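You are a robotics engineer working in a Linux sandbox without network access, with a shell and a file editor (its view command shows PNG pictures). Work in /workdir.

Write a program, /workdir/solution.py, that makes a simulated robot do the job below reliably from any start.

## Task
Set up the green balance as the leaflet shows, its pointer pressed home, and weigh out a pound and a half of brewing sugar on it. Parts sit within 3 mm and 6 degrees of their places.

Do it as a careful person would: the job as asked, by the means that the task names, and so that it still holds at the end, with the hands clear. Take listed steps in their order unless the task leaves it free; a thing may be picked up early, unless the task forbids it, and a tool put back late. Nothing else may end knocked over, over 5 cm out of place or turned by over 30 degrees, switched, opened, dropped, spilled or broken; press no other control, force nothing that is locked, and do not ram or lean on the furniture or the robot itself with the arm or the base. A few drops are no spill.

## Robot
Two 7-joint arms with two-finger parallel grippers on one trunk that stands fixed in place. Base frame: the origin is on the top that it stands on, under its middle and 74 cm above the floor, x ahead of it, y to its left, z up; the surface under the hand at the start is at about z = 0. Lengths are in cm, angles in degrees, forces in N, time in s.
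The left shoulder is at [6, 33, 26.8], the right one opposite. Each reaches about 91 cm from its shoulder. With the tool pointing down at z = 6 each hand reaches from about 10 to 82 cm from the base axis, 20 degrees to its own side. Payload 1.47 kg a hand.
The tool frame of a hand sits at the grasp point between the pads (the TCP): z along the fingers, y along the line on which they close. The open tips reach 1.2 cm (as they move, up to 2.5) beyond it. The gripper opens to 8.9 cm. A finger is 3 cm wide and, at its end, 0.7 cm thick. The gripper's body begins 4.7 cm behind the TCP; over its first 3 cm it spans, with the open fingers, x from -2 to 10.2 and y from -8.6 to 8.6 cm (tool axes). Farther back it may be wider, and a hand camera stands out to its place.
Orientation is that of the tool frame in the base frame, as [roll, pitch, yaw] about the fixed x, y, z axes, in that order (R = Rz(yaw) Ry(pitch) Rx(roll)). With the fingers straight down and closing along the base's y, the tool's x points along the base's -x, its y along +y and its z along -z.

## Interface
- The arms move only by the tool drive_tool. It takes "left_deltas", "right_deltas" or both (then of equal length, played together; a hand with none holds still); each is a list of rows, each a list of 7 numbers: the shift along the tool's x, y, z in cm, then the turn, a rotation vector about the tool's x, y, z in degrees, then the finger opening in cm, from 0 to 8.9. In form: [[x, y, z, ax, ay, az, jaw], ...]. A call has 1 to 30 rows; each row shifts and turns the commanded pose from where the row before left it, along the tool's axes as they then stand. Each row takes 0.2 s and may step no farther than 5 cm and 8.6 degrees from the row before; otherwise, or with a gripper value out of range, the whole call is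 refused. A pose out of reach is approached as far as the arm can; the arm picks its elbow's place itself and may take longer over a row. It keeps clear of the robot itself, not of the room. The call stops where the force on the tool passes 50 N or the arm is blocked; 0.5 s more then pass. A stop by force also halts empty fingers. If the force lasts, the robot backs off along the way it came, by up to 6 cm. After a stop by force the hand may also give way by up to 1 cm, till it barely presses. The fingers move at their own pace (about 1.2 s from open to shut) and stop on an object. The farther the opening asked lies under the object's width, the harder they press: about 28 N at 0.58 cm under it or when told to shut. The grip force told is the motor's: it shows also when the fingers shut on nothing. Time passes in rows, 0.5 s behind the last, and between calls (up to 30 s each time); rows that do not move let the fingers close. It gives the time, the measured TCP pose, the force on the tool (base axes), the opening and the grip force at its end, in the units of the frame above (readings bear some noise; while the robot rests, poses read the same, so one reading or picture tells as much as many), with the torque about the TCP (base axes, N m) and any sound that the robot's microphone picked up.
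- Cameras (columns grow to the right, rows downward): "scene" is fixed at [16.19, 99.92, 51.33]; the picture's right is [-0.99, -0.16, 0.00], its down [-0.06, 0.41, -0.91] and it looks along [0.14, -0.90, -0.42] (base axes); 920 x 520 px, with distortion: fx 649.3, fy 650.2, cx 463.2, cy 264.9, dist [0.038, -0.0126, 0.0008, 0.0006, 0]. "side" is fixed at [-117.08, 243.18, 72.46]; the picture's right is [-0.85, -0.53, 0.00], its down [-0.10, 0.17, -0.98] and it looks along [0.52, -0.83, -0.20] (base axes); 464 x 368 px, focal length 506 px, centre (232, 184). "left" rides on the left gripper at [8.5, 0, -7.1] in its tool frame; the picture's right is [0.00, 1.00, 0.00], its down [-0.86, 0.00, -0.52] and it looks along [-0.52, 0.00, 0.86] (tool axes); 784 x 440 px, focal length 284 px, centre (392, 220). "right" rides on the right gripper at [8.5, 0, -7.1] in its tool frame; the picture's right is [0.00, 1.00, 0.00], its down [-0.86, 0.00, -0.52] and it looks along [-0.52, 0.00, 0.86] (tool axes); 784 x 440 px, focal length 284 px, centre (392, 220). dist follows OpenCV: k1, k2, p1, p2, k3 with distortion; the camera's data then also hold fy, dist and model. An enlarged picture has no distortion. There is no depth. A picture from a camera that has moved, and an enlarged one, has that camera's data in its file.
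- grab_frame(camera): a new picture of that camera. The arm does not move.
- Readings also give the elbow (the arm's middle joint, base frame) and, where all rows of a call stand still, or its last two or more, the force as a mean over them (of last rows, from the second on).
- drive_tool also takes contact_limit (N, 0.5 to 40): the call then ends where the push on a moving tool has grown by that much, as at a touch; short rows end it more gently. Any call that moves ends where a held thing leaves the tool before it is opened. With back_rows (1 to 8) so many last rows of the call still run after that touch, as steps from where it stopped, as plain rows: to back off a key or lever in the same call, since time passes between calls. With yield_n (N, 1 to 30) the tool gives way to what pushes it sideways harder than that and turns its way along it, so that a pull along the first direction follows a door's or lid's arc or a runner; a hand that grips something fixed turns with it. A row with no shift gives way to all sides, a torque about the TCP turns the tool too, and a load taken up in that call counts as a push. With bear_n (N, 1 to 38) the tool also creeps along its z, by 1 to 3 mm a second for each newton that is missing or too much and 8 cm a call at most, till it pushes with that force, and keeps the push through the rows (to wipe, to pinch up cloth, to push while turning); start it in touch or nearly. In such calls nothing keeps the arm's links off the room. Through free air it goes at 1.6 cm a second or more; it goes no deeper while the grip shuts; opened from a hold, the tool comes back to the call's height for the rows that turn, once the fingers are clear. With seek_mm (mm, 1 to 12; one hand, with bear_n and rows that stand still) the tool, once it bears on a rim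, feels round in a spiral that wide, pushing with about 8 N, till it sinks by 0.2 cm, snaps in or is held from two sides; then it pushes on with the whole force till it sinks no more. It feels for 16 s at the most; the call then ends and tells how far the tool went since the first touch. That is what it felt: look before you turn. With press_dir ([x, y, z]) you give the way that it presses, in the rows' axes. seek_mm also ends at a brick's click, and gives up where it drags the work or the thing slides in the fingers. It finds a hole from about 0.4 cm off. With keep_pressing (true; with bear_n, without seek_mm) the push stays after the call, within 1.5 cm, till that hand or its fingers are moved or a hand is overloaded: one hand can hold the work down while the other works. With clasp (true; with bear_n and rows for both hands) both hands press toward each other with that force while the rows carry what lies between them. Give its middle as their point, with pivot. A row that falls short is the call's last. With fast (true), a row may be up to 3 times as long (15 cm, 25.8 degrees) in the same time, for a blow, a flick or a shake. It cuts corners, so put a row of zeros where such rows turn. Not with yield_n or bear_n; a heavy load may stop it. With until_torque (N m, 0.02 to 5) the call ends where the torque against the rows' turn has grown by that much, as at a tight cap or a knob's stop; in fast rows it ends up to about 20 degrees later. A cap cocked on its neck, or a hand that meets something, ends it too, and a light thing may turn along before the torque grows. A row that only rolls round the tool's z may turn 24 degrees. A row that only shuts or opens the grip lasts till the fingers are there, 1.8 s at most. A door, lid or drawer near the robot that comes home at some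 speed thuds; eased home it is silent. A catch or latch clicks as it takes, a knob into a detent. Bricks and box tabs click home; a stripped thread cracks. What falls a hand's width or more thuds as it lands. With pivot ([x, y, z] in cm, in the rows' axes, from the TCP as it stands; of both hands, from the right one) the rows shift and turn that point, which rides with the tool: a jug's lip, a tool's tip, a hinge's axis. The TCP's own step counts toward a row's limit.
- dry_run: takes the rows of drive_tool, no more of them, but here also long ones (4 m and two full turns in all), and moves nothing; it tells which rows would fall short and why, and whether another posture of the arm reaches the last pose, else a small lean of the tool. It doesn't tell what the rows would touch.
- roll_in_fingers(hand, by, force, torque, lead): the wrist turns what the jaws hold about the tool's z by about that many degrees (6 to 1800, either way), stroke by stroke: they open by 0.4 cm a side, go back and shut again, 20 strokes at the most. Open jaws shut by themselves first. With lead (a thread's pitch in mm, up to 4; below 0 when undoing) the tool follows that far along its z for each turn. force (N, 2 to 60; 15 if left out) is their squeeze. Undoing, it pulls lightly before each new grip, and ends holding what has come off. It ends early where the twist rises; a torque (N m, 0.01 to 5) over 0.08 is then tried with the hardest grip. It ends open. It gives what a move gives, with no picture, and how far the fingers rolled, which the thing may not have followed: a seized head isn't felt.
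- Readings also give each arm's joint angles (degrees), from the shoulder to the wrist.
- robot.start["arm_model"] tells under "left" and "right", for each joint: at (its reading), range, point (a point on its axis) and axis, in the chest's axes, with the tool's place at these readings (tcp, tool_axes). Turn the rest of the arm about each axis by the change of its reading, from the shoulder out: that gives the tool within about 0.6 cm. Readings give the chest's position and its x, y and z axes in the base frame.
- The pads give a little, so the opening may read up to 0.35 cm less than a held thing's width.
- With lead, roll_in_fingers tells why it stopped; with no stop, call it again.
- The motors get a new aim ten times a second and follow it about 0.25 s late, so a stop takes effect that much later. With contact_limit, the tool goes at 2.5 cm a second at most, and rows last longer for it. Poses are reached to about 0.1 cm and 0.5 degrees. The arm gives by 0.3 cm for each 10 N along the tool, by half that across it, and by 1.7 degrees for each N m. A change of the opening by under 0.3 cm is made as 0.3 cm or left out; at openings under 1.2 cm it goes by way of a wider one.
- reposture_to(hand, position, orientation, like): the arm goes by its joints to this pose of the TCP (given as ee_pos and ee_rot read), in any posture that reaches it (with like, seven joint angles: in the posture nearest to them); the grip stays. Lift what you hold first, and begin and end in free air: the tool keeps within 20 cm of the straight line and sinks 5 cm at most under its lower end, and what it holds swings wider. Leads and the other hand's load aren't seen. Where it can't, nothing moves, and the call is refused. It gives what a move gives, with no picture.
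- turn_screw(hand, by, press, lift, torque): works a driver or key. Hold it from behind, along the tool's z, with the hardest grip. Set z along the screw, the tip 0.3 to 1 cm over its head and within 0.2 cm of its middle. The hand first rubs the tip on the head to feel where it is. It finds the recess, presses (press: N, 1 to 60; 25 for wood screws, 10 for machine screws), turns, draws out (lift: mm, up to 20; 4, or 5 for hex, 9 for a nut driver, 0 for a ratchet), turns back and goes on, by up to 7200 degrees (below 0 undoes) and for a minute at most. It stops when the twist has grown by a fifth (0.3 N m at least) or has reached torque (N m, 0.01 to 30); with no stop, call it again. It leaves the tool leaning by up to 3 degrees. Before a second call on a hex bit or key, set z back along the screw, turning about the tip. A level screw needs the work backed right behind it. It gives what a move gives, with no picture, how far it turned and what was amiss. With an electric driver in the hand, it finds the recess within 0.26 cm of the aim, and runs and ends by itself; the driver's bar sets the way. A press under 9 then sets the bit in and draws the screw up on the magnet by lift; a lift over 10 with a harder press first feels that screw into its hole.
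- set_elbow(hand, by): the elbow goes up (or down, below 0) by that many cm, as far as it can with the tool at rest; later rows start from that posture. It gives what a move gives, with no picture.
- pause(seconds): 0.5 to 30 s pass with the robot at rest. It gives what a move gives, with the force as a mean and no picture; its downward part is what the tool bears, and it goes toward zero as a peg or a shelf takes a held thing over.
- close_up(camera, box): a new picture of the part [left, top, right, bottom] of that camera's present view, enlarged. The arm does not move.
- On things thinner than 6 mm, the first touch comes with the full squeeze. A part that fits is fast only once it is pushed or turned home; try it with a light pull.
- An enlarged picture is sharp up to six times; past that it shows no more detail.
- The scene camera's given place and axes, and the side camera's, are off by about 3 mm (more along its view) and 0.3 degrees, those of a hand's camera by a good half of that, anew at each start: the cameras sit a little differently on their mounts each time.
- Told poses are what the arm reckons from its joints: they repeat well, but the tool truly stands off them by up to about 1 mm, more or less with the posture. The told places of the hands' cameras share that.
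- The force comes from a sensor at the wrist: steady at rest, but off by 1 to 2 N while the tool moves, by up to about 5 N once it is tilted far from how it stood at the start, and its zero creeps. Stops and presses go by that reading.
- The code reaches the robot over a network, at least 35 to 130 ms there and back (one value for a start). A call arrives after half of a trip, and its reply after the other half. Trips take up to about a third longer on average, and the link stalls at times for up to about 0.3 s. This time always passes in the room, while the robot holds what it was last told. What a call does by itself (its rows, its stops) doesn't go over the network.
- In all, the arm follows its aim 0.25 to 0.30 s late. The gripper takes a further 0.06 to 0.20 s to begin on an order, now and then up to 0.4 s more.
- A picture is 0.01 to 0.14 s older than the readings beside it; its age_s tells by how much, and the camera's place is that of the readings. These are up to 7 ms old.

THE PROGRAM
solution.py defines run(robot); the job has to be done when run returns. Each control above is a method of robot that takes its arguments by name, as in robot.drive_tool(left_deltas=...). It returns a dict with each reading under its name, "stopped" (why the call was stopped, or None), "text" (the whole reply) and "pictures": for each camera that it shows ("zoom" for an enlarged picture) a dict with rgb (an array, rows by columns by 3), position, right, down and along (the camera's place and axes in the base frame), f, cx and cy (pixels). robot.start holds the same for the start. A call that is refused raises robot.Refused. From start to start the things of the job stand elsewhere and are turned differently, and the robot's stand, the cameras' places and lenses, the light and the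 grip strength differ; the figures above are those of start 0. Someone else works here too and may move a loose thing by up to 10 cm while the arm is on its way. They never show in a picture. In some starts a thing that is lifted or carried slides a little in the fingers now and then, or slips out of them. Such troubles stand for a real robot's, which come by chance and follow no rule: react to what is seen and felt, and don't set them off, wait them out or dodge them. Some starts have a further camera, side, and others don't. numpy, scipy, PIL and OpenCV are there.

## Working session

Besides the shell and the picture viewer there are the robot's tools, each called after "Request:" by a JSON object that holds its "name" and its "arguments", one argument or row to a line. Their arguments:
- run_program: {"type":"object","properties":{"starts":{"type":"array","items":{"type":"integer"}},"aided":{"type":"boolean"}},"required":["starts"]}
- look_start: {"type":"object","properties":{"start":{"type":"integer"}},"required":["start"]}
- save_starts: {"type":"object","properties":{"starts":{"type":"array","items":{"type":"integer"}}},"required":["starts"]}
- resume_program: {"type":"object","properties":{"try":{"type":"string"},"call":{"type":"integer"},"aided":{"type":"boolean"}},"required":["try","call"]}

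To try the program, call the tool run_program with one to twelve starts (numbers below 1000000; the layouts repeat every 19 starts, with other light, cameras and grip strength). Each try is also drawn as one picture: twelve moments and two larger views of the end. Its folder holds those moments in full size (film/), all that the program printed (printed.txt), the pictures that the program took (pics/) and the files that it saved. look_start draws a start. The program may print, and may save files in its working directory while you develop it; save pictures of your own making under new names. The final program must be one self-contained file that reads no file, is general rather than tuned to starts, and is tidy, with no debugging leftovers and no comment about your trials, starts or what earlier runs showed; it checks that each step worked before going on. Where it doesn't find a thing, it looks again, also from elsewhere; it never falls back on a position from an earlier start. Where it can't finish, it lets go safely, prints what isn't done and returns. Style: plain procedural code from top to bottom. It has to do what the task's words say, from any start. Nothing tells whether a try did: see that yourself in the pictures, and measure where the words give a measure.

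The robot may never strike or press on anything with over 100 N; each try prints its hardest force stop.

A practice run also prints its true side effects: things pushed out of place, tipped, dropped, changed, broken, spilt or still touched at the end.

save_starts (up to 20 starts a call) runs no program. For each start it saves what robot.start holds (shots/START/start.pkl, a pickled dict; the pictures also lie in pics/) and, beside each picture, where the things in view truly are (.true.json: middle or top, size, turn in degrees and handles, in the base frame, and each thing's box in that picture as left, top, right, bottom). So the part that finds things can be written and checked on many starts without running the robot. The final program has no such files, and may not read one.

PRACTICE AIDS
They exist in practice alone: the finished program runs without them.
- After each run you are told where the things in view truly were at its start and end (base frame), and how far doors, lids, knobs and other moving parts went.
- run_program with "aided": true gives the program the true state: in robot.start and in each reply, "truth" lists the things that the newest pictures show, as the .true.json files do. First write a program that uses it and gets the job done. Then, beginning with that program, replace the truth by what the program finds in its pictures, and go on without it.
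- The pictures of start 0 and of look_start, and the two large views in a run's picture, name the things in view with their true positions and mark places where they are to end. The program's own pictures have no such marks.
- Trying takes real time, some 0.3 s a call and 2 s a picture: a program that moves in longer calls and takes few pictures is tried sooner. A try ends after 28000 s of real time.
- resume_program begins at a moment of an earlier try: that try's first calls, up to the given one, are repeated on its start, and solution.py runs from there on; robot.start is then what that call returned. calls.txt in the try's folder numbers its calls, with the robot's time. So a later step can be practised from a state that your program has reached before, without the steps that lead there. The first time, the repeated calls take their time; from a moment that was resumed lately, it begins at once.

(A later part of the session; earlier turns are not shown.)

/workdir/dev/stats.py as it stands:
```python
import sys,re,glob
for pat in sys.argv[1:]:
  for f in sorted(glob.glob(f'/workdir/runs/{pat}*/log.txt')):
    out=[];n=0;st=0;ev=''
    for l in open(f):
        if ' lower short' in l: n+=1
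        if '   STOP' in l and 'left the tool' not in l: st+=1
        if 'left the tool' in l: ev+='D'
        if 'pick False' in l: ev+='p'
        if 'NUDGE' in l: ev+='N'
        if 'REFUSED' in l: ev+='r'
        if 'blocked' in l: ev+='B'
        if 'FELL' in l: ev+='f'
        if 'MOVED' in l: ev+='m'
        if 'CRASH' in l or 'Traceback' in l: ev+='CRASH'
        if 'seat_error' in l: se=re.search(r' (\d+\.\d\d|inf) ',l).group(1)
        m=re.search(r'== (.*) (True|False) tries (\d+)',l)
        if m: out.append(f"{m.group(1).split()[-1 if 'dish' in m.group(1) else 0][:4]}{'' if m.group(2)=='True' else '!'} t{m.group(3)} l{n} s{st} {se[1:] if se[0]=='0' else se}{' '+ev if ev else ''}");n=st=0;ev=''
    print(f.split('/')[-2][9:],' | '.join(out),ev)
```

Request:
{"name": "run_program", "arguments": {
  "starts": [78,79,80,81,82,83,84,85,86,88,89,91],
  "aided": true
}}

```text
start 78: the program ran to its end; ended at 990 s after 657 calls; force stops 0; side effects: none; picture: runs/016_start78/film.png
truly, at the start (base frame, cm): scale plate middle [40.5, 17.5, 3.8], turned -90.0 degrees; round weight dish middle [20.3, 40.6, 1.8], turned -94.0 degrees; long brass pan middle [25.5, -11.5, 2.4], turned -90.0 degrees; one-pound weight middle [34.0, 32.5, 2.1], turned -90.0 degrees; half-pound weight middle [33.9, 40.1, 1.9], turned -36.0 degrees; half-pound brewing sugar pack middle [34.3, -28.8, 6.8], turned -85.0 degrees; half-pound brewing sugar pack middle [18.4, -24.3, 6.8], turned -90.0 degrees; half-pound brewing sugar pack middle [37.1, 6.3, 6.8], turned -26.0 degrees; red pointer middle [32.7, 20.6, 1.6], turned -117.0 degrees; half-pound granulated sugar pack middle [42.5, -2.0, 5.7], turned -90.0 degrees; pan cradle middle [25.5, 0.0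, 8.5], turned to 0.0 degrees (shut -5.0, open 5.0); quarter-pound weight middle [42.0, 29.0, 1.8], turned -90.0 degrees; weight spike middle [25.5, 20.0, 8.8], turned to 0.0 degrees (shut -5.0, open 5.0); balance beam middle [25.5, 10.0, 6.7], turned to -0.0 degrees (shut -4.0, open 4.0); balance leaflet middle [57.5, 10.0, 13.3], turned -90.0 degrees; kitchen balance middle [25.5, 10.0, 5.3], turned -90.0 degrees
truly, at the end (base frame, cm): scale plate middle [28.3, 10.0, 11.3], turned -90.0 degrees; round weight dish middle [25.5, 20.1, 9.7], turned -147.0 degrees; long brass pan middle [25.5, 0.0, 10.4], turned -94.0 degrees; one-pound weight middle [25.5, 20.1, 10.5], turned -123.0 degrees; half-pound weight middle [25.4, 20.1, 12.8], turned -81.0 degrees; half-pound brewing sugar pack middle [25.6, 0.0, 15.2], turned 0.0 degrees; half-pound brewing sugar pack middle [19.5, 0.0, 15.2], turned -90.0 degrees; half-pound brewing sugar pack middle [31.5, 0.0, 15.2], turned 0.0 degrees; red pointer middle [25.5, 10.0, 10.1], turned -154.0 degrees; pan cradle middle [25.5, 0.0, 8.5], turned to -0.1 degrees (shut -5.0, open 5.0); half-pound granulated sugar pack middle [42.5, -2.0, 5.7], turned -90.0 degrees; weight spike middle [25.5, 20.0, 8.7], turned to -0.1 degrees (shut -5.0, open 5.0); quarter-pound weight middle [42.0, 29.0, 1.8], turned -90.0 degrees; balance beam middle [25.5, 10.0, 6.7], turned to 0.1 degrees (shut -4.0, open 4.0); kitchen balance middle [25.5, 10.0, 5.3], turned -90.0 degrees; grey work board middle [30.5, 10.0, 1.1], turned -90.0 degrees
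truly, parts that move: pan cradle turns from -5 (shut) to 5 (open) degrees: 0 at the start, -4 to 4 on the way, -0.1 at the end; weight spike turns from -5 (shut) to 5 (open) degrees: 0 at the start, -4 to 4 on the way, -0.1 at the end; balance beam turns from -4 (shut) to 4 (open) degrees: -0 at the start, -4 to 4 on the way, 0.1 at the end
The balance is set up and the sugar weighed out.

start 79: the program ran to its end; ended at 1051 s after 676 calls; force stops 0; side effects: none; picture: runs/016_start79/film.png
truly, at the start (base frame, cm): scale plate middle [40.5, 7.5, 3.8], turned -90.0 degrees; round weight dish middle [23.4, 22.2, 1.8], turned -95.0 degrees; long brass pan middle [25.5, -21.5, 2.4], turned -90.0 degrees; one-pound weight middle [35.2, 32.8, 2.1], turned 73.0 degrees; half-pound weight middle [22.7, 33.9, 1.9], turned -17.0 degrees; half-pound brewing sugar pack middle [22.5, -34.4, 6.8], turned 143.0 degrees; half-pound brewing sugar pack middle [41.6, -37.1, 6.8], turned 117.0 degrees; half-pound brewing sugar pack middle [42.5, -21.5, 6.8], turned -90.0 degrees; red pointer middle [44.8, 3.2, 1.6], turned -36.0 degrees; pan cradle middle [25.5, -10.0, 8.5], turned to 0.0 degrees (shut -5.0, open 5.0); half-pound granulated sugar pack middle [42.5, -12.0, 5.7], turned -90.0 degrees; weight spike middle [25.5, 10.0, 8.8], turned to 0.0 degrees (shut -5.0, open 5.0); balance beam middle [25.5, 0.0, 6.7], turned to -0.0 degrees (shut -4.0, open 4.0); quarter-pound weight middle [42.0, 19.0, 1.8], turned -90.0 degrees; balance leaflet middle [57.5, 0.0, 13.3], turned -90.0 degrees; kitchen balance middle [25.5, 0.0, 5.3], turned -90.0 degrees
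truly, at the end (base frame, cm): scale plate middle [28.3, -0.1, 11.3], turned -89.0 degrees; round weight dish middle [25.4, 10.0, 9.8], turned -116.0 degrees; long brass pan middle [25.5, -10.0, 10.4], turned -90.0 degrees; one-pound weight middle [25.4, 10.0, 10.6], turned 31.0 degrees; half-pound weight middle [25.5, 10.1, 12.8], turned -72.0 degrees; half-pound brewing sugar pack middle [31.5, -9.9, 15.2], turned 180.0 degrees; half-pound brewing sugar pack middle [19.5, -10.1, 15.2], turned -179.0 degrees; half-pound brewing sugar pack middle [25.4, -9.9, 15.2], turned -90.0 degrees; red pointer middle [25.5, 0.0, 10.1], turned -128.0 degrees; weight spike middle [25.5, 10.0, 8.8], turned to 0.2 degrees (shut -5.0, open 5.0); pan cradle middle [25.5, -10.0, 8.4], turned to 0.2 degrees (shut -5.0, open 5.0); quarter-pound weight middle [42.0, 19.0, 1.8], turned -90.0 degrees; half-pound granulated sugar pack middle [42.5, -12.0, 5.7], turned -90.0 degrees; balance beam middle [25.5, 0.0, 6.7], turned to -0.2 degrees (shut -4.0, open 4.0); kitchen balance middle [25.5, 0.0, 5.3], turned -90.0 degrees; grey work board middle [30.5, 0.0, 1.1], turned -90.0 degrees
truly, parts that move: pan cradle turns from -5 (shut) to 5 (open) degrees: 0 at the start, -4 to 4 on the way, 0.2 at the end; weight spike turns from -5 (shut) to 5 (open) degrees: 0 at the start, -4 to 4 on the way, 0.2 at the end; balance beam turns from -4 (shut) to 4 (open) degrees: -0 at the start, -4 to 4 on the way, -0.2 at the end
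The balance is set up and the sugar weighed out.

start 80: the program ran to its end; ended at 943 s after 625 calls; force stops 0; side effects: none; picture: runs/016_start80/film.png
truly, at the start (base frame, cm): scale plate middle [45.5, 12.5, 3.8], turned -90.0 degrees; round weight dish middle [22.4, 29.0, 1.8], turned -156.0 degrees; long brass pan middle [26.0, -29.5, 2.4], turned 175.0 degrees; one-pound weight middle [28.7, 40.5, 2.1], turned -10.0 degrees; half-pound weight middle [41.0, 39.5, 1.9], turned -155.0 degrees; half-pound brewing sugar pack middle [38.6, -30.8, 6.8], turned -175.0 degrees; half-pound brewing sugar pack middle [48.9, -24.6, 6.8], turned 158.0 degrees; half-pound brewing sugar pack middle [47.5, -16.5, 6.8], turned -90.0 degrees; red pointer middle [50.3, 9.1, 1.6], turned -47.0 degrees; half-pound granulated sugar pack middle [47.5, -7.0, 5.7], turned -90.0 degrees; weight spike middle [30.5, 15.0, 8.8], turned to 0.0 degrees (shut -5.0, open 5.0); pan cradle middle [30.5, -5.0, 8.5], turned to 0.0 degrees (shut -5.0, open 5.0); quarter-pound weight middle [47.0, 24.0, 1.8], turned -90.0 degrees; balance beam middle [30.5, 5.0, 6.7], turned to -0.0 degrees (shut -4.0, open 4.0); balance leaflet middle [62.5, 5.0, 13.3], turned -90.0 degrees; kitchen balance middle [30.5, 5.0, 5.3], turned -90.0 degrees
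truly, at the end (base frame, cm): scale plate middle [33.3, 5.0, 11.3], turned -90.0 degrees; round weight dish middle [30.5, 15.1, 9.8], turned -178.0 degrees; long brass pan middle [30.4, -5.0, 10.3], turned -90.0 degrees; one-pound weight middle [30.5, 15.1, 10.6], turned -61.0 degrees; half-pound weight middle [30.5, 15.1, 12.9], turned 157.0 degrees; half-pound brewing sugar pack middle [36.6, -5.1, 15.1], turned 180.0 degrees; half-pound brewing sugar pack middle [24.5, -5.1, 15.1], turned 180.0 degrees; half-pound brewing sugar pack middle [30.5, -4.9, 15.1], turned -1.0 degrees; red pointer middle [30.5, 5.0, 10.1], turned -174.0 degrees; pan cradle middle [30.5, -5.0, 8.4], turned to 0.4 degrees (shut -5.0, open 5.0); weight spike middle [30.5, 15.0, 8.8], turned to 0.4 degrees (shut -5.0, open 5.0); quarter-pound weight middle [47.0, 24.0, 1.8], turned -90.0 degrees; half-pound granulated sugar pack middle [47.5, -7.0, 5.7], turned -90.0 degrees; balance beam middle [30.5, 5.0, 6.7], turned to -0.4 degrees (shut -4.0, open 4.0); kitchen balance middle [30.5, 5.0, 5.3], turned -90.0 degrees; grey work board middle [35.5, 5.0, 1.1], turned -90.0 degrees
truly, parts that move: weight spike turns from -5 (shut) to 5 (open) degrees: 0 at the start, -4 to 4 on the way, 0.4 at the end; pan cradle turns from -5 (shut) to 5 (open) degrees: 0 at the start, -4 to 4 on the way, 0.4 at the end; balance beam turns from -4 (shut) to 4 (open) degrees: -0 at the start, -4 to 4 on the way, -0.4 at the end
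The balance is set up and the sugar weighed out.

start 81: the program ran to its end; ended at 1485 s after 974 calls; force stops 0; side effects: none; picture: runs/016_start81/film.png
truly, at the start (base frame, cm): scale plate middle [45.5, 7.5, 3.8], turned -90.0 degrees; round weight dish middle [22.0, 27.0, 1.8], turned 101.0 degrees; long brass pan middle [30.5, -21.5, 2.4], turned -90.0 degrees; one-pound weight middle [39.8, 24.4, 2.1], turned 69.0 degrees; half-pound weight middle [40.0, 34.5, 1.9], turned 77.0 degrees; half-pound brewing sugar pack middle [47.2, -30.6, 6.8], turned 95.0 degrees; half-pound brewing sugar pack middle [38.6, -37.8, 6.8], turned -85.0 degrees; half-pound brewing sugar pack middle [48.3, -19.9, 6.8], turned -175.0 degrees; red pointer middle [47.7, -5.2, 1.6], turned 68.0 degrees; weight spike middle [30.5, 10.0, 8.8], turned to -0.0 degrees (shut -5.0, open 5.0); quarter-pound weight middle [47.0, 19.0, 1.8], turned -90.0 degrees; pan cradle middle [30.5, -10.0, 8.5], turned to -0.0 degrees (shut -5.0, open 5.0); balance beam middle [30.5, 0.0, 6.7], turned to 0.0 degrees (shut -4.0, open 4.0); balance leaflet middle [62.5, 0.0, 13.3], turned -90.0 degrees; half-pound granulated sugar pack middle [47.5, -12.0, 5.7], turned -90.0 degrees; grey work board middle [35.5, 0.0, 1.1], turned -90.0 degrees
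truly, at the end (base frame, cm): scale plate middle [33.3, 0.0, 11.3], turned -90.0 degrees; round weight dish middle [30.5, 10.0, 9.8], turned 77.0 degrees; long brass pan middle [30.4, -9.9, 10.3], turned -90.0 degrees; one-pound weight middle [30.4, 10.0, 10.6], turned 37.0 degrees; half-pound weight middle [30.5, 10.0, 12.9], turned 21.0 degrees; half-pound brewing sugar pack middle [24.5, -10.0, 15.1], turned -180.0 degrees; half-pound brewing sugar pack middle [36.5, -9.9, 15.1], turned 0.0 degrees; half-pound brewing sugar pack middle [30.6, -10.0, 15.1], turned -90.0 degrees; red pointer middle [30.5, 0.0, 10.1], turned 29.0 degrees; weight spike middle [30.5, 10.0, 8.8], turned to 0.4 degrees (shut -5.0, open 5.0); pan cradle middle [30.5, -10.0, 8.4], turned to 0.4 degrees (shut -5.0, open 5.0); quarter-pound weight middle [47.0, 19.0, 1.8], turned -90.0 degrees; half-pound granulated sugar pack middle [47.5, -12.0, 5.7], turned -90.0 degrees; balance beam middle [30.5, 0.0, 6.7], turned to -0.4 degrees (shut -4.0, open 4.0); kitchen balance middle [30.5, 0.0, 5.3], turned -90.0 degrees; grey work board middle [35.5, 0.0, 1.1], turned -90.0 degrees
truly, parts that move: weight spike turns from -5 (shut) to 5 (open) degrees: -0 at the start, -4 to 3.5 on the way, 0.4 at the end; pan cradle turns from -5 (shut) to 5 (open) degrees: -0 at the start, -4 to 3.5 on the way, 0.4 at the end; balance beam turns from -4 (shut) to 4 (open) degrees: 0 at the start, -3.5 to 4 on the way, -0.4 at the end
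The balance is set up and the sugar weighed out.

start 82: the program ran to its end; ended at 1004 s after 635 calls; force stops 0; side effects: none; picture: runs/016_start82/film.png
truly, at the start (base frame, cm): scale plate middle [45.5, 2.5, 3.8], turned -90.0 degrees; round weight dish middle [46.4, 28.4, 1.8], turned -174.0 degrees; long brass pan middle [30.5, -26.5, 2.4], turned -90.0 degrees; one-pound weight middle [30.0, 14.2, 2.1], turned -120.0 degrees; half-pound weight middle [30.4, 23.2, 1.9], turned 148.0 degrees; half-pound brewing sugar pack middle [32.8, -39.0, 6.8], turned -147.0 degrees; half-pound brewing sugar pack middle [46.4, -42.7, 6.8], turned -171.0 degrees; half-pound brewing sugar pack middle [47.5, -26.5, 6.8], turned -90.0 degrees; red pointer middle [39.6, -5.5, 1.6], turned -136.0 degrees; weight spike middle [30.5, 5.0, 8.8], turned to 0.0 degrees (shut -5.0, open 5.0); balance beam middle [30.5, -5.0, 6.7], turned to -0.0 degrees (shut -4.0, open 4.0); pan cradle middle [30.5, -15.0, 8.5], turned to 0.0 degrees (shut -5.0, open 5.0); quarter-pound weight middle [47.0, 14.0, 1.8], turned -90.0 degrees; kitchen balance middle [30.5, -5.0, 5.3], turned -90.0 degrees; grey work board middle [35.5, -5.0, 1.1], turned -90.0 degrees; half-pound granulated sugar pack middle [47.5, -17.0, 5.7], turned -90.0 degrees
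truly, at the end (base frame, cm): scale plate middle [33.3, -5.0, 11.3], turned -90.0 degrees; round weight dish middle [30.5, 5.1, 9.8], turned 141.0 degrees; long brass pan middle [30.6, -15.0, 10.3], turned -90.0 degrees; one-pound weight middle [30.5, 5.0, 10.6], turned -135.0 degrees; half-pound weight middle [30.5, 5.0, 12.9], turned 121.0 degrees; half-pound brewing sugar pack middle [36.6, -14.9, 15.1], turned -90.0 degrees; half-pound brewing sugar pack middle [30.6, -14.9, 15.1], turned -91.0 degrees; half-pound brewing sugar pack middle [24.7, -15.0, 15.1], turned -89.0 degrees; red pointer middle [30.5, -5.0, 10.1], turned 160.0 degrees; weight spike middle [30.5, 5.0, 8.8], turned to 0.4 degrees (shut -5.0, open 5.0); quarter-pound weight middle [47.0, 14.0, 1.8], turned -90.0 degrees; pan cradle middle [30.5, -15.0, 8.4], turned to 0.4 degrees (shut -5.0, open 5.0); half-pound granulated sugar pack middle [47.5, -17.0, 5.7], turned -90.0 degrees; balance beam middle [30.5, -5.0, 6.7], turned to -0.4 degrees (shut -4.0, open 4.0); kitchen balance middle [30.5, -5.0, 5.3], turned -90.0 degrees; grey work board middle [35.5, -5.0, 1.1], turned -90.0 degrees
truly, parts that move: weight spike turns from -5 (shut) to 5 (open) degrees: 0 at the start, -4 to 4 on the way, 0.4 at the end; balance beam turns from -4 (shut) to 4 (open) degrees: -0 at the start, -4 to 4 on the way, -0.4 at the end; pan cradle turns from -5 (shut) to 5 (open) degrees: 0 at the start, -4 to 4 on the way, 0.4 at the end
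The balance is set up and the sugar weighed out.

start 83: the program ran to its end; ended at 862 s after 567 calls; force stops 0; side effects: none; picture: runs/016_start83/film.png
truly, at the start (base frame, cm): scale plate middle [45.5, 12.5, 3.8], turned -90.0 degrees; round weight dish middle [18.8, 23.4, 1.6], turned -82.0 degrees; long brass pan middle [25.0, -22.5, 2.4], turned -103.0 degrees; one-pound weight middle [31.1, 31.0, 2.1], turned 61.0 degrees; half-pound weight middle [28.8, 39.7, 1.9], turned 80.0 degrees; half-pound brewing sugar pack middle [28.5, -34.3, 6.8], turned 42.0 degrees; half-pound brewing sugar pack middle [45.6, -24.0, 6.8], turned 57.0 degrees; half-pound brewing sugar pack middle [47.5, -16.5, 6.8], turned -90.0 degrees; red pointer middle [39.0, 18.0, 1.6], turned -163.0 degrees; pan cradle middle [30.5, -5.0, 8.5], turned to -0.0 degrees (shut -5.0, open 5.0); weight spike middle [30.5, 15.0, 8.8], turned to -0.0 degrees (shut -5.0, open 5.0); half-pound granulated sugar pack middle [47.5, -7.0, 5.7], turned -90.0 degrees; balance beam middle [30.5, 5.0, 6.7], turned to 0.0 degrees (shut -4.0, open 4.0); quarter-pound weight middle [47.0, 24.0, 1.8], turned -90.0 degrees; kitchen balance middle [30.5, 5.0, 5.3], turned -90.0 degrees; grey work board middle [35.5, 5.0, 1.1], turned -90.0 degrees
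truly, at the end (base frame, cm): scale plate middle [33.3, 5.0, 11.3], turned -90.0 degrees; round weight dish middle [30.5, 14.9, 9.8], turned -36.0 degrees; long brass pan middle [30.5, -5.0, 10.3], turned -90.0 degrees; one-pound weight middle [30.5, 14.9, 10.6], turned 22.0 degrees; half-pound weight middle [30.6, 15.0, 12.9], turned 30.0 degrees; half-pound brewing sugar pack middle [36.6, -4.9, 15.1], turned 90.0 degrees; half-pound brewing sugar pack middle [30.6, -5.0, 15.1], turned 180.0 degrees; half-pound brewing sugar pack middle [24.7, -5.0, 15.1], turned -90.0 degrees; red pointer middle [30.5, 5.0, 10.1], turned 130.0 degrees; pan cradle middle [30.5, -5.0, 8.4], turned to 0.4 degrees (shut -5.0, open 5.0); weight spike middle [30.5, 15.0, 8.8], turned to 0.4 degrees (shut -5.0, open 5.0); quarter-pound weight middle [47.0, 24.0, 1.8], turned -90.0 degrees; half-pound granulated sugar pack middle [47.5, -7.0, 5.7], turned -90.0 degrees; balance beam middle [30.5, 5.0, 6.7], turned to -0.4 degrees (shut -4.0, open 4.0); kitchen balance middle [30.5, 5.0, 5.3], turned -90.0 degrees; grey work board middle [35.5, 5.0, 1.1], turned -90.0 degrees
truly, parts that move: pan cradle turns from -5 (shut) to 5 (open) degrees: -0 at the start, -4 to 4 on the way, 0.4 at the end; weight spike turns from -5 (shut) to 5 (open) degrees: -0 at the start, -4 to 4 on the way, 0.4 at the end; balance beam turns from -4 (shut) to 4 (open) degrees: 0 at the start, -4 to 4 on the way, -0.4 at the end
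The balance is set up and the sugar weighed out.

start 84: the program ran to its end; ended at 1155 s after 772 calls; force stops 0; side effects: none; picture: runs/016_start84/film.png
truly, at the start (base frame, cm): scale plate middle [45.5, 2.5, 3.8], turned -90.0 degrees; round weight dish middle [20.7, 22.2, 1.8], turned 112.0 degrees; long brass pan middle [30.5, -26.5, 2.4], turned -90.0 degrees; one-pound weight middle [39.0, 17.5, 2.1], turned -90.0 degrees; half-pound weight middle [48.0, 25.7, 1.9], turned -151.0 degrees; half-pound brewing sugar pack middle [36.1, -35.6, 6.8], turned -153.0 degrees; half-pound brewing sugar pack middle [45.8, -34.7, 6.8], turned 107.0 degrees; half-pound brewing sugar pack middle [46.6, -25.0, 6.8], turned -46.0 degrees; red pointer middle [42.3, 10.2, 1.6], turned -167.0 degrees; pan cradle middle [30.5, -15.0, 8.5], turned to 0.0 degrees (shut -5.0, open 5.0); half-pound granulated sugar pack middle [47.5, -17.0, 5.7], turned -90.0 degrees; weight spike middle [30.5, 5.0, 8.8], turned to 0.0 degrees (shut -5.0, open 5.0); balance beam middle [30.5, -5.0, 6.7], turned to -0.0 degrees (shut -4.0, open 4.0); kitchen balance middle [30.5, -5.0, 5.3], turned -90.0 degrees; balance leaflet middle [62.5, -5.0, 13.3], turned -90.0 degrees; grey work board middle [35.5, -5.0, 1.1], turned -90.0 degrees
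truly, at the end (base frame, cm): scale plate middle [33.3, -4.9, 11.3], turned 90.0 degrees; round weight dish middle [30.5, 5.0, 9.8], turned 90.0 degrees; long brass pan middle [30.4, -15.0, 10.3], turned -90.0 degrees; one-pound weight middle [30.5, 5.0, 10.6], turned -108.0 degrees; half-pound weight middle [30.5, 5.0, 12.9], turned 165.0 degrees; half-pound brewing sugar pack middle [36.5, -15.0, 15.1], turned -89.0 degrees; half-pound brewing sugar pack middle [30.5, -15.0, 15.1], turned -180.0 degrees; half-pound brewing sugar pack middle [24.5, -14.9, 15.1], turned 1.0 degrees; red pointer middle [30.5, -5.0, 10.1], turned 180.0 degrees; weight spike middle [30.5, 5.0, 8.8], turned to 0.3 degrees (shut -5.0, open 5.0); quarter-pound weight middle [47.0, 14.0, 1.8], turned -90.0 degrees; pan cradle middle [30.5, -15.0, 8.4], turned to 0.3 degrees (shut -5.0, open 5.0); half-pound granulated sugar pack middle [47.5, -17.0, 5.7], turned -90.0 degrees; balance beam middle [30.5, -5.0, 6.7], turned to -0.3 degrees (shut -4.0, open 4.0); kitchen balance middle [30.5, -5.0, 5.3], turned -90.0 degrees; grey work board middle [35.5, -5.0, 1.1], turned -90.0 degrees
truly, parts that move: pan cradle turns from -5 (shut) to 5 (open) degrees: 0 at the start, -4 to 4 on the way, 0.3 at the end; weight spike turns from -5 (shut) to 5 (open) degrees: 0 at the start, -4 to 4 on the way, 0.3 at the end; balance beam turns from -4 (shut) to 4 (open) degrees: -0 at the start, -4 to 4 on the way, -0.3 at the end
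The balance is set up and the sugar weighed out.

start 85: the program ran to its end; ended at 1764 s after 1196 calls; force stops 0; side effects: none; picture: runs/016_start85/film.png
truly, at the start (base frame, cm): scale plate middle [40.5, 17.5, 3.8], turned -90.0 degrees; round weight dish middle [35.4, 47.6, 1.8], turned -17.0 degrees; long brass pan middle [25.5, -11.5, 2.4], turned -90.0 degrees; one-pound weight middle [30.8, 35.4, 2.1], turned -178.0 degrees; half-pound weight middle [19.1, 42.8, 1.9], turned 159.0 degrees; half-pound brewing sugar pack middle [19.3, -25.4, 6.8], turned -82.0 degrees; half-pound brewing sugar pack middle [38.9, -29.9, 6.8], turned -126.0 degrees; half-pound brewing sugar pack middle [42.5, -11.5, 6.8], turned -90.0 degrees; red pointer middle [37.3, 6.3, 1.6], turned -159.0 degrees; half-pound granulated sugar pack middle [42.5, -2.0, 5.7], turned -90.0 degrees; pan cradle middle [25.5, 0.0, 8.5], turned to 0.0 degrees (shut -5.0, open 5.0); weight spike middle [25.5, 20.0, 8.8], turned to 0.0 degrees (shut -5.0, open 5.0); balance beam middle [25.5, 10.0, 6.7], turned to -0.0 degrees (shut -4.0, open 4.0); quarter-pound weight middle [42.0, 29.0, 1.8], turned -90.0 degrees; balance leaflet middle [58.2, 9.2, 13.3], turned -89.0 degrees; kitchen balance middle [25.5, 10.0, 5.3], turned -90.0 degrees
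truly, at the end (base frame, cm): scale plate middle [28.3, 9.9, 11.3], turned -90.0 degrees; round weight dish middle [35.4, 47.6, 1.8], turned -17.0 degrees; long brass pan middle [25.5, -11.5, 2.4], turned -90.0 degrees; one-pound weight middle [30.8, 35.4, 2.1], turned -178.0 degrees; half-pound weight middle [19.1, 42.8, 1.9], turned 159.0 degrees; half-pound brewing sugar pack middle [19.3, -25.4, 6.8], turned -82.0 degrees; half-pound brewing sugar pack middle [38.9, -29.9, 6.8], turned -126.0 degrees; half-pound brewing sugar pack middle [42.5, -11.5, 6.8], turned -90.0 degrees; red pointer middle [51.7, -34.2, 0.7], turned 133.0 degrees; pan cradle middle [25.5, 0.0, 8.5], turned to 0.0 degrees (shut -5.0, open 5.0); half-pound granulated sugar pack middle [42.5, -2.0, 5.7], turned -90.0 degrees; weight spike middle [25.5, 20.0, 8.8], turned to 0.0 degrees (shut -5.0, open 5.0); quarter-pound weight middle [42.0, 29.0, 1.8], turned -90.0 degrees; balance beam middle [25.5, 10.0, 6.7], turned to -0.0 degrees (shut -4.0, open 4.0); kitchen balance middle [25.5, 10.0, 5.3], turned -90.0 degrees; grey work board middle [30.5, 10.0, 1.1], turned -90.0 degrees
truly, parts that move: pan cradle turns from -5 (shut) to 5 (open) degrees: 0 at the start, 0 to 0 on the way, 0 at the end; weight spike turns from -5 (shut) to 5 (open) degrees: 0 at the start, 0 to 0 on the way, 0 at the end; balance beam turns from -4 (shut) to 4 (open) degrees: -0 at the start, -0 to -0 on the way, -0 at the end
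Not done: the pointer could not be set home. Still to be put in place: pointer, weight dish, pan, one-pound weight, half-pound weight, first pack of brewing sugar, second pack of brewing sugar, third pack of brewing sugar.

start 86: the program ran to its end; ended at 932 s after 626 calls; force stops 0; side effects: none; picture: runs/016_start86/film.png
truly, at the start (base frame, cm): scale plate middle [40.5, 7.5, 3.8], turned -90.0 degrees; round weight dish middle [20.0, 21.1, 1.8], turned -80.0 degrees; long brass pan middle [17.7, -19.2, 2.4], turned 89.0 degrees; one-pound weight middle [21.6, 34.5, 2.1], turned -154.0 degrees; half-pound weight middle [32.8, 34.4, 1.9], turned 135.0 degrees; half-pound brewing sugar pack middle [21.3, -37.5, 6.8], turned 28.0 degrees; half-pound brewing sugar pack middle [34.6, -33.8, 6.8], turned -105.0 degrees; half-pound brewing sugar pack middle [34.6, -18.3, 6.8], turned 70.0 degrees; red pointer middle [40.5, -4.8, 1.6], turned 46.0 degrees; weight spike middle [25.5, 10.0, 8.8], turned to -0.0 degrees (shut -5.0, open 5.0); pan cradle middle [25.5, -10.0, 8.5], turned to -0.0 degrees (shut -5.0, open 5.0); half-pound granulated sugar pack middle [42.5, -12.0, 5.7], turned -90.0 degrees; balance beam middle [25.5, 0.0, 6.7], turned to 0.0 degrees (shut -4.0, open 4.0); quarter-pound weight middle [42.0, 19.0, 1.8], turned -90.0 degrees; balance leaflet middle [58.2, 1.1, 13.3], turned -90.0 degrees; kitchen balance middle [25.5, 0.0, 5.3], turned -90.0 degrees
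truly, at the end (base frame, cm): scale plate middle [28.3, -0.1, 11.3], turned -90.0 degrees; round weight dish middle [25.5, 10.0, 9.7], turned -100.0 degrees; long brass pan middle [25.6, -10.0, 10.4], turned 90.0 degrees; one-pound weight middle [25.5, 10.0, 10.5], turned 139.0 degrees; half-pound weight middle [25.6, 10.0, 12.8], turned 95.0 degrees; half-pound brewing sugar pack middle [19.5, -10.0, 15.2], turned 90.0 degrees; half-pound brewing sugar pack middle [25.5, -10.0, 15.2], turned -89.0 degrees; half-pound brewing sugar pack middle [31.6, -9.9, 15.2], turned 90.0 degrees; red pointer middle [25.5, 0.0, 10.1], turned -122.0 degrees; weight spike middle [25.5, 10.0, 8.7], turned to -0.2 degrees (shut -5.0, open 5.0); quarter-pound weight middle [42.0, 19.0, 1.8], turned -90.0 degrees; pan cradle middle [25.5, -10.0, 8.5], turned to -0.2 degrees (shut -5.0, open 5.0); half-pound granulated sugar pack middle [42.5, -12.0, 5.7], turned -90.0 degrees; balance beam middle [25.5, 0.0, 6.7], turned to 0.2 degrees (shut -4.0, open 4.0); kitchen balance middle [25.5, 0.0, 5.3], turned -90.0 degrees; grey work board middle [30.5, 0.0, 1.1], turned -90.0 degrees
truly, parts that move: weight spike turns from -5 (shut) to 5 (open) degrees: -0 at the start, -4 to 4 on the way, -0.2 at the end; pan cradle turns from -5 (shut) to 5 (open) degrees: -0 at the start, -4 to 4 on the way, -0.2 at the end; balance beam turns from -4 (shut) to 4 (open) degrees: 0 at the start, -4 to 4 on the way, 0.2 at the end
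The balance is set up and the sugar weighed out.

start 88: the program ran to its end; ended at 1460 s after 952 calls; force stops 0; side effects: none; picture: runs/016_start88/film.png
truly, at the start (base frame, cm): scale plate middle [45.5, 22.5, 3.8], turned -90.0 degrees; round weight dish middle [25.1, 36.4, 1.8], turned -4.0 degrees; long brass pan middle [21.9, -5.1, 2.4], turned 92.0 degrees; one-pound weight middle [27.5, 49.5, 2.1], turned -127.0 degrees; half-pound weight middle [41.9, 47.7, 1.9], turned 37.0 degrees; half-pound brewing sugar pack middle [39.1, -34.3, 2.7], turned 165.0 degrees; half-pound brewing sugar pack middle [25.7, -18.8, 6.8], turned -165.0 degrees; half-pound brewing sugar pack middle [39.2, -2.8, 6.8], turned -9.0 degrees; red pointer middle [50.0, 28.8, 1.7], turned 110.0 degrees; half-pound granulated sugar pack middle [47.5, 3.0, 5.7], turned -90.0 degrees; pan cradle middle [30.5, 5.0, 8.5], turned to -0.0 degrees (shut -5.0, open 5.0); quarter-pound weight middle [47.0, 34.0, 1.8], turned -90.0 degrees; weight spike middle [30.5, 25.0, 8.8], turned to -0.0 degrees (shut -5.0, open 5.0); balance leaflet middle [63.0, 15.9, 13.3], turned -90.0 degrees; balance beam middle [30.5, 15.0, 6.7], turned to 0.0 degrees (shut -4.0, open 4.0); kitchen balance middle [30.5, 15.0, 5.3], turned -90.0 degrees
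truly, at the end (base frame, cm): scale plate middle [33.3, 15.0, 11.3], turned -90.0 degrees; round weight dish middle [30.5, 25.1, 9.8], turned -15.0 degrees; long brass pan middle [30.6, 5.1, 10.3], turned 90.0 degrees; one-pound weight middle [30.5, 25.1, 10.6], turned -176.0 degrees; half-pound weight middle [30.5, 25.0, 12.9], turned -6.0 degrees; half-pound brewing sugar pack middle [24.5, 5.1, 15.1], turned -90.0 degrees; half-pound brewing sugar pack middle [30.5, 5.0, 15.1], turned -180.0 degrees; half-pound brewing sugar pack middle [36.5, 5.1, 15.1], turned 0.0 degrees; red pointer middle [30.5, 15.0, 10.1], turned 109.0 degrees; pan cradle middle [30.5, 5.0, 8.4], turned to 0.4 degrees (shut -5.0, open 5.0); half-pound granulated sugar pack middle [47.5, 3.0, 5.7], turned -90.0 degrees; weight spike middle [30.5, 25.0, 8.8], turned to 0.4 degrees (shut -5.0, open 5.0); quarter-pound weight middle [47.0, 34.0, 1.8], turned -90.0 degrees; balance beam middle [30.5, 15.0, 6.7], turned to -0.4 degrees (shut -4.0, open 4.0); kitchen balance middle [30.5, 15.0, 5.3], turned -90.0 degrees; grey work board middle [35.5, 15.0, 1.1], turned -90.0 degrees
truly, parts that move: pan cradle turns from -5 (shut) to 5 (open) degrees: -0 at the start, -4 to 2.1 on the way, 0.4 at the end; weight spike turns from -5 (shut) to 5 (open) degrees: -0 at the start, -4 to 2.1 on the way, 0.4 at the end; balance beam turns from -4 (shut) to 4 (open) degrees: 0 at the start, -2.1 to 4 on the way, -0.4 at the end
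The balance is set up and the sugar weighed out.

start 89: the program ran to its end; ended at 1334 s after 900 calls; force stops 0; side effects: none; picture: runs/016_start89/film.png
truly, at the start (base frame, cm): scale plate middle [45.5, 17.5, 3.8], turned -90.0 degrees; round weight dish middle [26.1, 39.7, 1.8], turned -81.0 degrees; long brass pan middle [30.5, -11.5, 2.4], turned -90.0 degrees; one-pound weight middle [30.7, 29.0, 2.1], turned -118.0 degrees; half-pound weight middle [43.5, 44.3, 1.9], turned -41.0 degrees; half-pound brewing sugar pack middle [25.6, -25.9, 6.8], turned -173.0 degrees; half-pound brewing sugar pack middle [46.4, -21.7, 6.8], turned -19.0 degrees; half-pound brewing sugar pack middle [46.5, -11.3, 6.8], turned 149.0 degrees; red pointer middle [50.1, 2.8, 1.6], turned -145.0 degrees; weight spike middle [30.5, 20.0, 8.8], turned to -0.0 degrees (shut -5.0, open 5.0); pan cradle middle [30.5, 0.0, 8.5], turned to -0.0 degrees (shut -5.0, open 5.0); half-pound granulated sugar pack middle [47.5, -2.0, 5.7], turned -90.0 degrees; balance beam middle [30.5, 10.0, 6.7], turned to 0.0 degrees (shut -4.0, open 4.0); quarter-pound weight middle [47.0, 29.0, 1.8], turned -90.0 degrees; kitchen balance middle [30.5, 10.0, 5.3], turned -90.0 degrees; grey work board middle [35.5, 10.0, 1.1], turned -90.0 degrees
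truly, at the end (base frame, cm): scale plate middle [33.3, 10.0, 11.3], turned -90.0 degrees; round weight dish middle [30.5, 20.1, 9.8], turned -133.0 degrees; long brass pan middle [30.4, 0.1, 10.4], turned -90.0 degrees; one-pound weight middle [30.5, 20.1, 10.6], turned -120.0 degrees; half-pound weight middle [30.4, 20.1, 12.8], turned -90.0 degrees; half-pound brewing sugar pack middle [36.5, 0.0, 15.2], turned -180.0 degrees; half-pound brewing sugar pack middle [24.5, 0.1, 15.2], turned 0.0 degrees; half-pound brewing sugar pack middle [30.5, 0.0, 15.2], turned -180.0 degrees; red pointer middle [30.5, 10.0, 10.1], turned -172.0 degrees; pan cradle middle [30.5, 0.0, 8.5], turned to 0.1 degrees (shut -5.0, open 5.0); weight spike middle [30.5, 20.0, 8.8], turned to 0.1 degrees (shut -5.0, open 5.0); half-pound granulated sugar pack middle [47.5, -2.0, 5.7], turned -90.0 degrees; quarter-pound weight middle [47.0, 29.0, 1.8], turned -90.0 degrees; balance beam middle [30.5, 10.0, 6.7], turned to -0.1 degrees (shut -4.0, open 4.0); kitchen balance middle [30.5, 10.0, 5.3], turned -90.0 degrees; grey work board middle [35.5, 10.0, 1.1], turned -90.0 degrees
truly, parts that move: weight spike turns from -5 (shut) to 5 (open) degrees: -0 at the start, -4 to 4 on the way, 0.1 at the end; pan cradle turns from -5 (shut) to 5 (open) degrees: -0 at the start, -4 to 4 on the way, 0.1 at the end; balance beam turns from -4 (shut) to 4 (open) degrees: 0 at the start, -4 to 4 on the way, -0.1 at the end
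The balance is set up and the sugar weighed out.

start 91: the program ran to its end; ended at 1880 s after 1220 calls; force stops 0; side effects: none; picture: runs/016_start91/film.png
truly, at the start (base frame, cm): scale plate middle [45.5, 17.5, 3.8], turned -90.0 degrees; round weight dish middle [27.0, 42.7, 1.8], turned 114.0 degrees; long brass pan middle [18.4, -2.8, 2.2], turned -8.0 degrees; one-pound weight middle [48.7, 36.3, 2.1], turned 122.0 degrees; half-pound weight middle [37.9, 49.1, 1.9], turned -41.0 degrees; half-pound brewing sugar pack middle [26.2, -22.5, 6.8], turned -76.0 degrees; half-pound brewing sugar pack middle [48.1, -18.9, 6.8], turned -167.0 degrees; half-pound brewing sugar pack middle [37.9, -11.3, 6.8], turned -2.0 degrees; red pointer middle [49.0, 10.2, 1.6], turned -56.0 degrees; weight spike middle [30.5, 20.0, 8.8], turned to 0.0 degrees (shut -5.0, open 5.0); half-pound granulated sugar pack middle [47.5, -2.0, 5.7], turned -90.0 degrees; balance beam middle [30.5, 10.0, 6.7], turned to -0.0 degrees (shut -4.0, open 4.0); quarter-pound weight middle [47.0, 29.0, 1.8], turned -90.0 degrees; pan cradle middle [30.5, 0.0, 8.5], turned to 0.0 degrees (shut -5.0, open 5.0); balance leaflet middle [62.5, 10.0, 13.3], turned -90.0 degrees; kitchen balance middle [30.5, 10.0, 5.3], turned -90.0 degrees
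truly, at the end (base frame, cm): scale plate middle [33.3, 10.0, 11.3], turned -90.0 degrees; round weight dish middle [27.0, 42.7, 1.8], turned 114.0 degrees; long brass pan middle [18.4, -2.8, 2.2], turned -8.0 degrees; one-pound weight middle [48.7, 36.3, 2.1], turned 122.0 degrees; half-pound weight middle [37.9, 49.1, 1.9], turned -41.0 degrees; half-pound brewing sugar pack middle [26.2, -22.5, 6.8], turned -76.0 degrees; half-pound brewing sugar pack middle [48.1, -18.9, 6.8], turned -167.0 degrees; half-pound brewing sugar pack middle [37.9, -11.3, 6.8], turned -2.0 degrees; red pointer middle [56.4, -30.0, 0.7], turned 179.0 degrees; pan cradle middle [30.5, 0.0, 8.5], turned to 0.0 degrees (shut -5.0, open 5.0); weight spike middle [30.5, 20.0, 8.8], turned to 0.0 degrees (shut -5.0, open 5.0); half-pound granulated sugar pack middle [47.5, -2.0, 5.7], turned -90.0 degrees; quarter-pound weight middle [47.0, 29.0, 1.8], turned -90.0 degrees; balance beam middle [30.5, 10.0, 6.7], turned to -0.0 degrees (shut -4.0, open 4.0); kitchen balance middle [30.5, 10.0, 5.3], turned -90.0 degrees; grey work board middle [35.5, 10.0, 1.1], turned -90.0 degrees
truly, parts that move: weight spike turns from -5 (shut) to 5 (open) degrees: 0 at the start, 0 to 0 on the way, 0 at the end; balance beam turns from -4 (shut) to 4 (open) degrees: -0 at the start, -0 to -0 on the way, -0 at the end; pan cradle turns from -5 (shut) to 5 (open) degrees: 0 at the start, 0 to 0 on the way, 0 at the end
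Not done: the pointer could not be set home. Still to be put in place: pointer, weight dish, pan, one-pound weight, half-pound weight, first pack of brewing sugar, second pack of brewing sugar, third pack of brewing sugar.
```

```bash
cd /workdir; python dev/stats.py 016; for s in 85 91; do echo "--- $s"; grep -E "pointer|hold|pick|FAILED|FELL|STOP|REFUSED|lower" runs/016_start$s/log.txt | grep -v "None$" | cut -c1-215 | sed -n 5,24p; done
```

```text
78 scal t1 l1 s1 .18 | poin t2 l4 s4 .29 rf | dish t1 l2 s8 .25 | pan t1 l1 s0 .33 | one- t1 l1 s1 .23 | half t1 l5 s5 .14 | firs t1 l1 s1 .06 | seco t1 l1 s1 .10 | thir t1 l1 s0 .05 
79 scal t1 l1 s0 .54 | poin t2 l2 s1 .27 | dish t2 l2 s6 .19 p | pan t1 l1 s0 .48 | one- t1 l1 s0 .22 | half t1 l1 s0 .11 | firs t1 l1 s0 .08 | seco t1 l1 s1 .16 | thir t1 l1 s0 .26 
80 scal t1 l1 s1 .11 | poin t2 l2 s1 .27 r | dish t1 l1 s0 .25 | pan t1 l1 s0 .73 | one- t1 l1 s1 .18 | half t1 l1 s0 .16 | firs t1 l1 s0 .17 | seco t1 l1 s0 .27 | thir t1 l1 s0 .23 
81 scal t2 l17 s21 .15 | poin t3 l5 s4 .26 DpD | dish t1 l1 s0 .23 | pan t1 l1 s0 .66 | one- t1 l1 s1 .18 | half t1 l1 s1 .14 | firs t1 l1 s0 .04 | seco t1 l1 s0 .29 | thir t3 l1 s1 .24 D 
82 scal t1 l1 s0 .71 | poin t2 l6 s5 .31 | dish t1 l1 s4 .17 | pan t1 l1 s0 .48 | one- t1 l1 s0 .11 | half t1 l1 s1 .11 | firs t1 l1 s0 .14 | seco t1 l1 s0 .10 | thir t1 l1 s0 .30 
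83 scal t1 l1 s0 .20 | poin t1 l1 s1 .22 | dish t1 l1 s0 .24 | pan t1 l1 s0 .63 | one- t1 l1 s1 .21 | half t1 l3 s3 .18 | firs t1 l1 s0 .14 | seco t1 l1 s0 .08 | thir t1 l1 s0 .10 
84 scal t2 l17 s17 .24 | poin t1 l1 s0 .25 | dish t1 l1 s4 .18 | pan t1 l1 s0 .72 | one- t2 l1 s0 .05 p | half t1 l1 s1 .14 | firs t2 l1 s1 .05 D | seco t1 l1 s1 .25 | thir t1 l1 s0 .27 
85 scal t1 l1 s1 .28 pr
86 scal t1 l1 s0 .31 | poin t1 l4 s3 .26 | dish t1 l1 s3 .11 | pan t1 l1 s0 .51 | one- t1 l1 s0 .21 | half t2 l1 s1 .18 p | firs t1 l1 s0 .27 | seco t1 l1 s0 .27 | thir t1 l1 s0 .69 
88 scal t2 l1 s0 .33 p | poin t1 l1 s0 .27 | dish t2 l1 s3 .16 p | pan t1 l1 s0 .53 | one- t1 l1 s0 .22 | half t1 l1 s1 .17 | firs t1 l1 s0 .06 | seco t1 l1 s0 .27 | thir t2 l2 s1 .23 
89 scal t1 l1 s0 .15 | poin t4 l4 s2 .27 | dish t1 l6 s20 .26 | pan t1 l1 s3 .79 | one- t1 l1 s4 .20 | half t1 l5 s8 .22 | firs t1 l1 s0 .20 | seco t1 l1 s0 .30 | thir t1 l1 s0 .26 
91 scal t1 l1 s1 .13 rrrr
--- 85
[119]    STOP left [28.35, 9.79, 13.69] F [0.2, -0.1, 0.5] w 0.41 row 15 (left changed by as much as was asked; th  
[119]  lower short 0.12 of 1.20 F [0.2, -0.1, 0.5] off [ 0.02 -0.08]
[148]  search pointer [37.    6.12  1.63] tilt 90 yaw -142 sup [0.94 0.66] err [-0.1  -0.38  0.03] true tilt 89 yaw 126.0 0s
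[151]  plan pointer 1s right cost 1.7 w 1.4 open 3.6 pick [38.23  7.06  3.92] lean 10@-142 cam 38 place [38.23  7.06 23.92] lean 10@-142 cam 38 goal [39.22  7.83 21.63] in [0. 0. 4.] up [0. 0. 4.]
[152]  plan pointer 0s right cost 0.0 w 1.4 open 3.6 pick [38.55  7.31  3.65] lean 0@-52 cam 38 place [ 53.34 -24.39   2.75] lean 0@-90 cam -0 goal [ 54.19 -24.39   0.73] in [0. 0. 4.] up [0. 0. 4.]
[153]  plan pointer 2s right cost 5.4 w 0.5 open 2.7 pick [ 50.07 -24.39   3.08] lean 20@-180 cam -0 place [23.11 10.21 11.67] lean 70@165 cam 165 goal [25.37  9.6   7.55] in [0. 0. 4.] up [0. 0. 4.]
[165]  pick True 0.83 [-0.08  0.08  0.  ] w 1.36 17.5
[173]  hold 0.00 0.00 0.50 0.49 shift [-0.09  0.    0.08] [ 0.  -1.1 -0.1] err [-0.24 -0.3  -0.05] true tilt 89 yaw 88.0
[176]  lower short 0.01 of 0.60 F [0.1, 0.0, 0.1] off [0.04 0.03]
[192]  search pointer [ 51.6  -24.54   0.73] tilt 90 yaw 179 sup [0.9  0.62] err [-0.1  -0.54  0.03] true tilt 89 yaw 88.0 0s
[194]  plan pointer 2s right cost 5.4 w 0.5 open 2.7 pick [ 50.29 -24.52   3.08] lean 20@179 cam -1 place [23.11 10.21 11.67] lean 70@165 cam 165 goal [25.37  9.6   7.55] in [0. 0. 4.] up [0. 0. 4.]
[208]  pick False 0.80 [-0.1   0.16  0.  ] w 2.69 0.1
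[223]  search pointer [ 51.5  -33.16   1.25] tilt 90 yaw -73 sup [0.53 0.68] err [-0.4  -0.46  0.55] true tilt 90 yaw -163.0 3s
[232]  search pointer [ 51.7  -33.22   0.73] tilt 90 yaw -73 sup [0.81 0.66] err [-0.2  -0.52  0.03] true tilt 90 yaw -163.0 0s
[234]  plan pointer 1s right cost 4.5 w 0.5 open 2.7 pick [ 51.94 -34.01   3.01] lean 30@-73 cam -73 place [24.24  7.63 11.17] lean 60@-120 cam 60 goal [25.37  9.6   7.55] in [0. 0. 4.] up [0. 0. 4.]
[251]  pick True 0.72 [-0.01 -0.01  0.  ] w 0.41 25.2
[270]  hold 0.50 0.72 0.14 0.14 shift [0. 0. 0.] [-0. -0. -0.] err [-0.17 -0.32  0.08] true tilt 1 yaw -40.0
[270]  put_down FAILED
[323]  search pointer [ 51.67 -33.35   0.73] tilt 90 yaw -72 sup [0.72 0.54] err [-0.23 -0.45  0.03] true tilt 90 yaw -162.0 2s
[331]  search pointer [ 51.72 -33.37   0.73] tilt 90 yaw -73 sup [0.79 0.59] err [-0.18 -0.47  0.03] true tilt 90 yaw -162.0 0s
--- 91
[135]    STOP left [33.33, 9.96, 13.69] F [-0.4, 0.3, 0.7] w 0.4 row 17 (left changed by as much as was asked; th  
[135]  lower short 0.12 of 1.20 F [-0.4, 0.3, 0.7] off [0.04 0.  ]
[159]  search pointer [48.94  9.8   1.63] tilt 90 yaw -46 sup [0.89 0.6 ] err [ 0.14 -0.2   0.03] true tilt 89 yaw -138.0 0s
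[174]  plan pointer 8s left cost 10.6 w 0.5 open 2.7 pick [49.65  9.05  4.08] lean 20@-46 cam 134 place [29.97  7.53 11.38] lean 70@-105 cam -105 goal [30.61  9.89  7.55] in [0. 0. 4.] up [0. 0. 4.]
[175]  plan pointer 0s left cost 1.3 w 0.5 open 2.7 pick [49.7   9.    3.71] lean 0@-136 cam -46 place [49.7   9.   23.71] lean 0@-136 cam -46 goal [47.   11.82 21.63] in [0. 0. 4.] up [0. 0. 4.]
[176]  plan pointer 0s right cost 3.8 w 0.5 open 2.7 pick [49.41  8.73  3.88] lean 10@-136 cam 134 place [ 55.44 -29.76   2.98] lean 10@90 cam 0 goal [ 59.34 -30.15   0.73] in [0. 0. 4.] up [0. 0. 4.]
[177]  plan pointer 1s right cost 4.5 w 0.5 open 2.7 pick [ 55.56 -30.15   3.06] lean 40@-180 cam -0 place [28.37 10.5  11.33] lean 50@165 cam 165 goal [30.61  9.89  7.55] in [0. 0. 4.] up [0. 0. 4.]
[188]  pick True 0.76 [-0.05  0.09  0.  ] w 0.48 26.0
[195]  hold 0.00 0.00 0.50 0.50 shift [-0.11 -0.02  0.18] [-0.  -1.9  0.1] err [ 0.   -0.11 -0.15] true tilt 90 yaw 90.0
[198]  lower short -0.06 of 0.60 F [-0.1, 0.0, -0.1] off [0.05 0.04]
[213]  search pointer [ 56.66 -30.2    0.73] tilt 90 yaw 179 sup [0.86 0.66] err [ 0.06 -0.2   0.03] true tilt 89 yaw 88.0 0s
[215]  plan pointer 1s right cost 4.5 w 0.5 open 2.7 pick [ 55.69 -30.18   3.06] lean 40@179 cam -1 place [28.37 10.5  11.33] lean 50@165 cam 165 goal [30.61  9.89  7.55] in [0. 0. 4.] up [0. 0. 4.]
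[229]  pick True 0.73 [0.03 0.14 0.  ] w 0.4 25.5
[243]  hold 0.45 0.50 0.27 0.27 shift [0. 0. 0.] [-0. -0.  0.] err [0.15 0.01 0.05] true tilt 1 yaw -169.0
[243]  put_down FAILED
[289]  search pointer [ 56.52 -30.22   0.73] tilt 90 yaw 177 sup [0.67 0.49] err [ 0.02 -0.22  0.03] true tilt 89 yaw 86.0 3s
[298]  search pointer [ 56.58 -30.19   0.73] tilt 90 yaw 178 sup [0.75 0.53] err [ 0.08 -0.19  0.03] true tilt 89 yaw 86.0 0s
[307]  search pointer [ 56.59 -30.21   0.73] tilt 90 yaw 178 sup [0.87 0.66] err [ 0.09 -0.21  0.03] true tilt 89 yaw 86.0 0s
[309]  plan pointer 3s right cost 6.5 w 0.5 open 2.7 pick [ 55.61 -30.18   3.06] lean 40@178 cam -2 place [28.37 10.5  11.33] lean 50@165 cam 165 goal [30.61  9.89  7.55] in [0. 0. 4.] up [0. 0. 4.]
[324]  pick True 0.74 [0.04 0.18 0.  ] w 0.4 25.8
```

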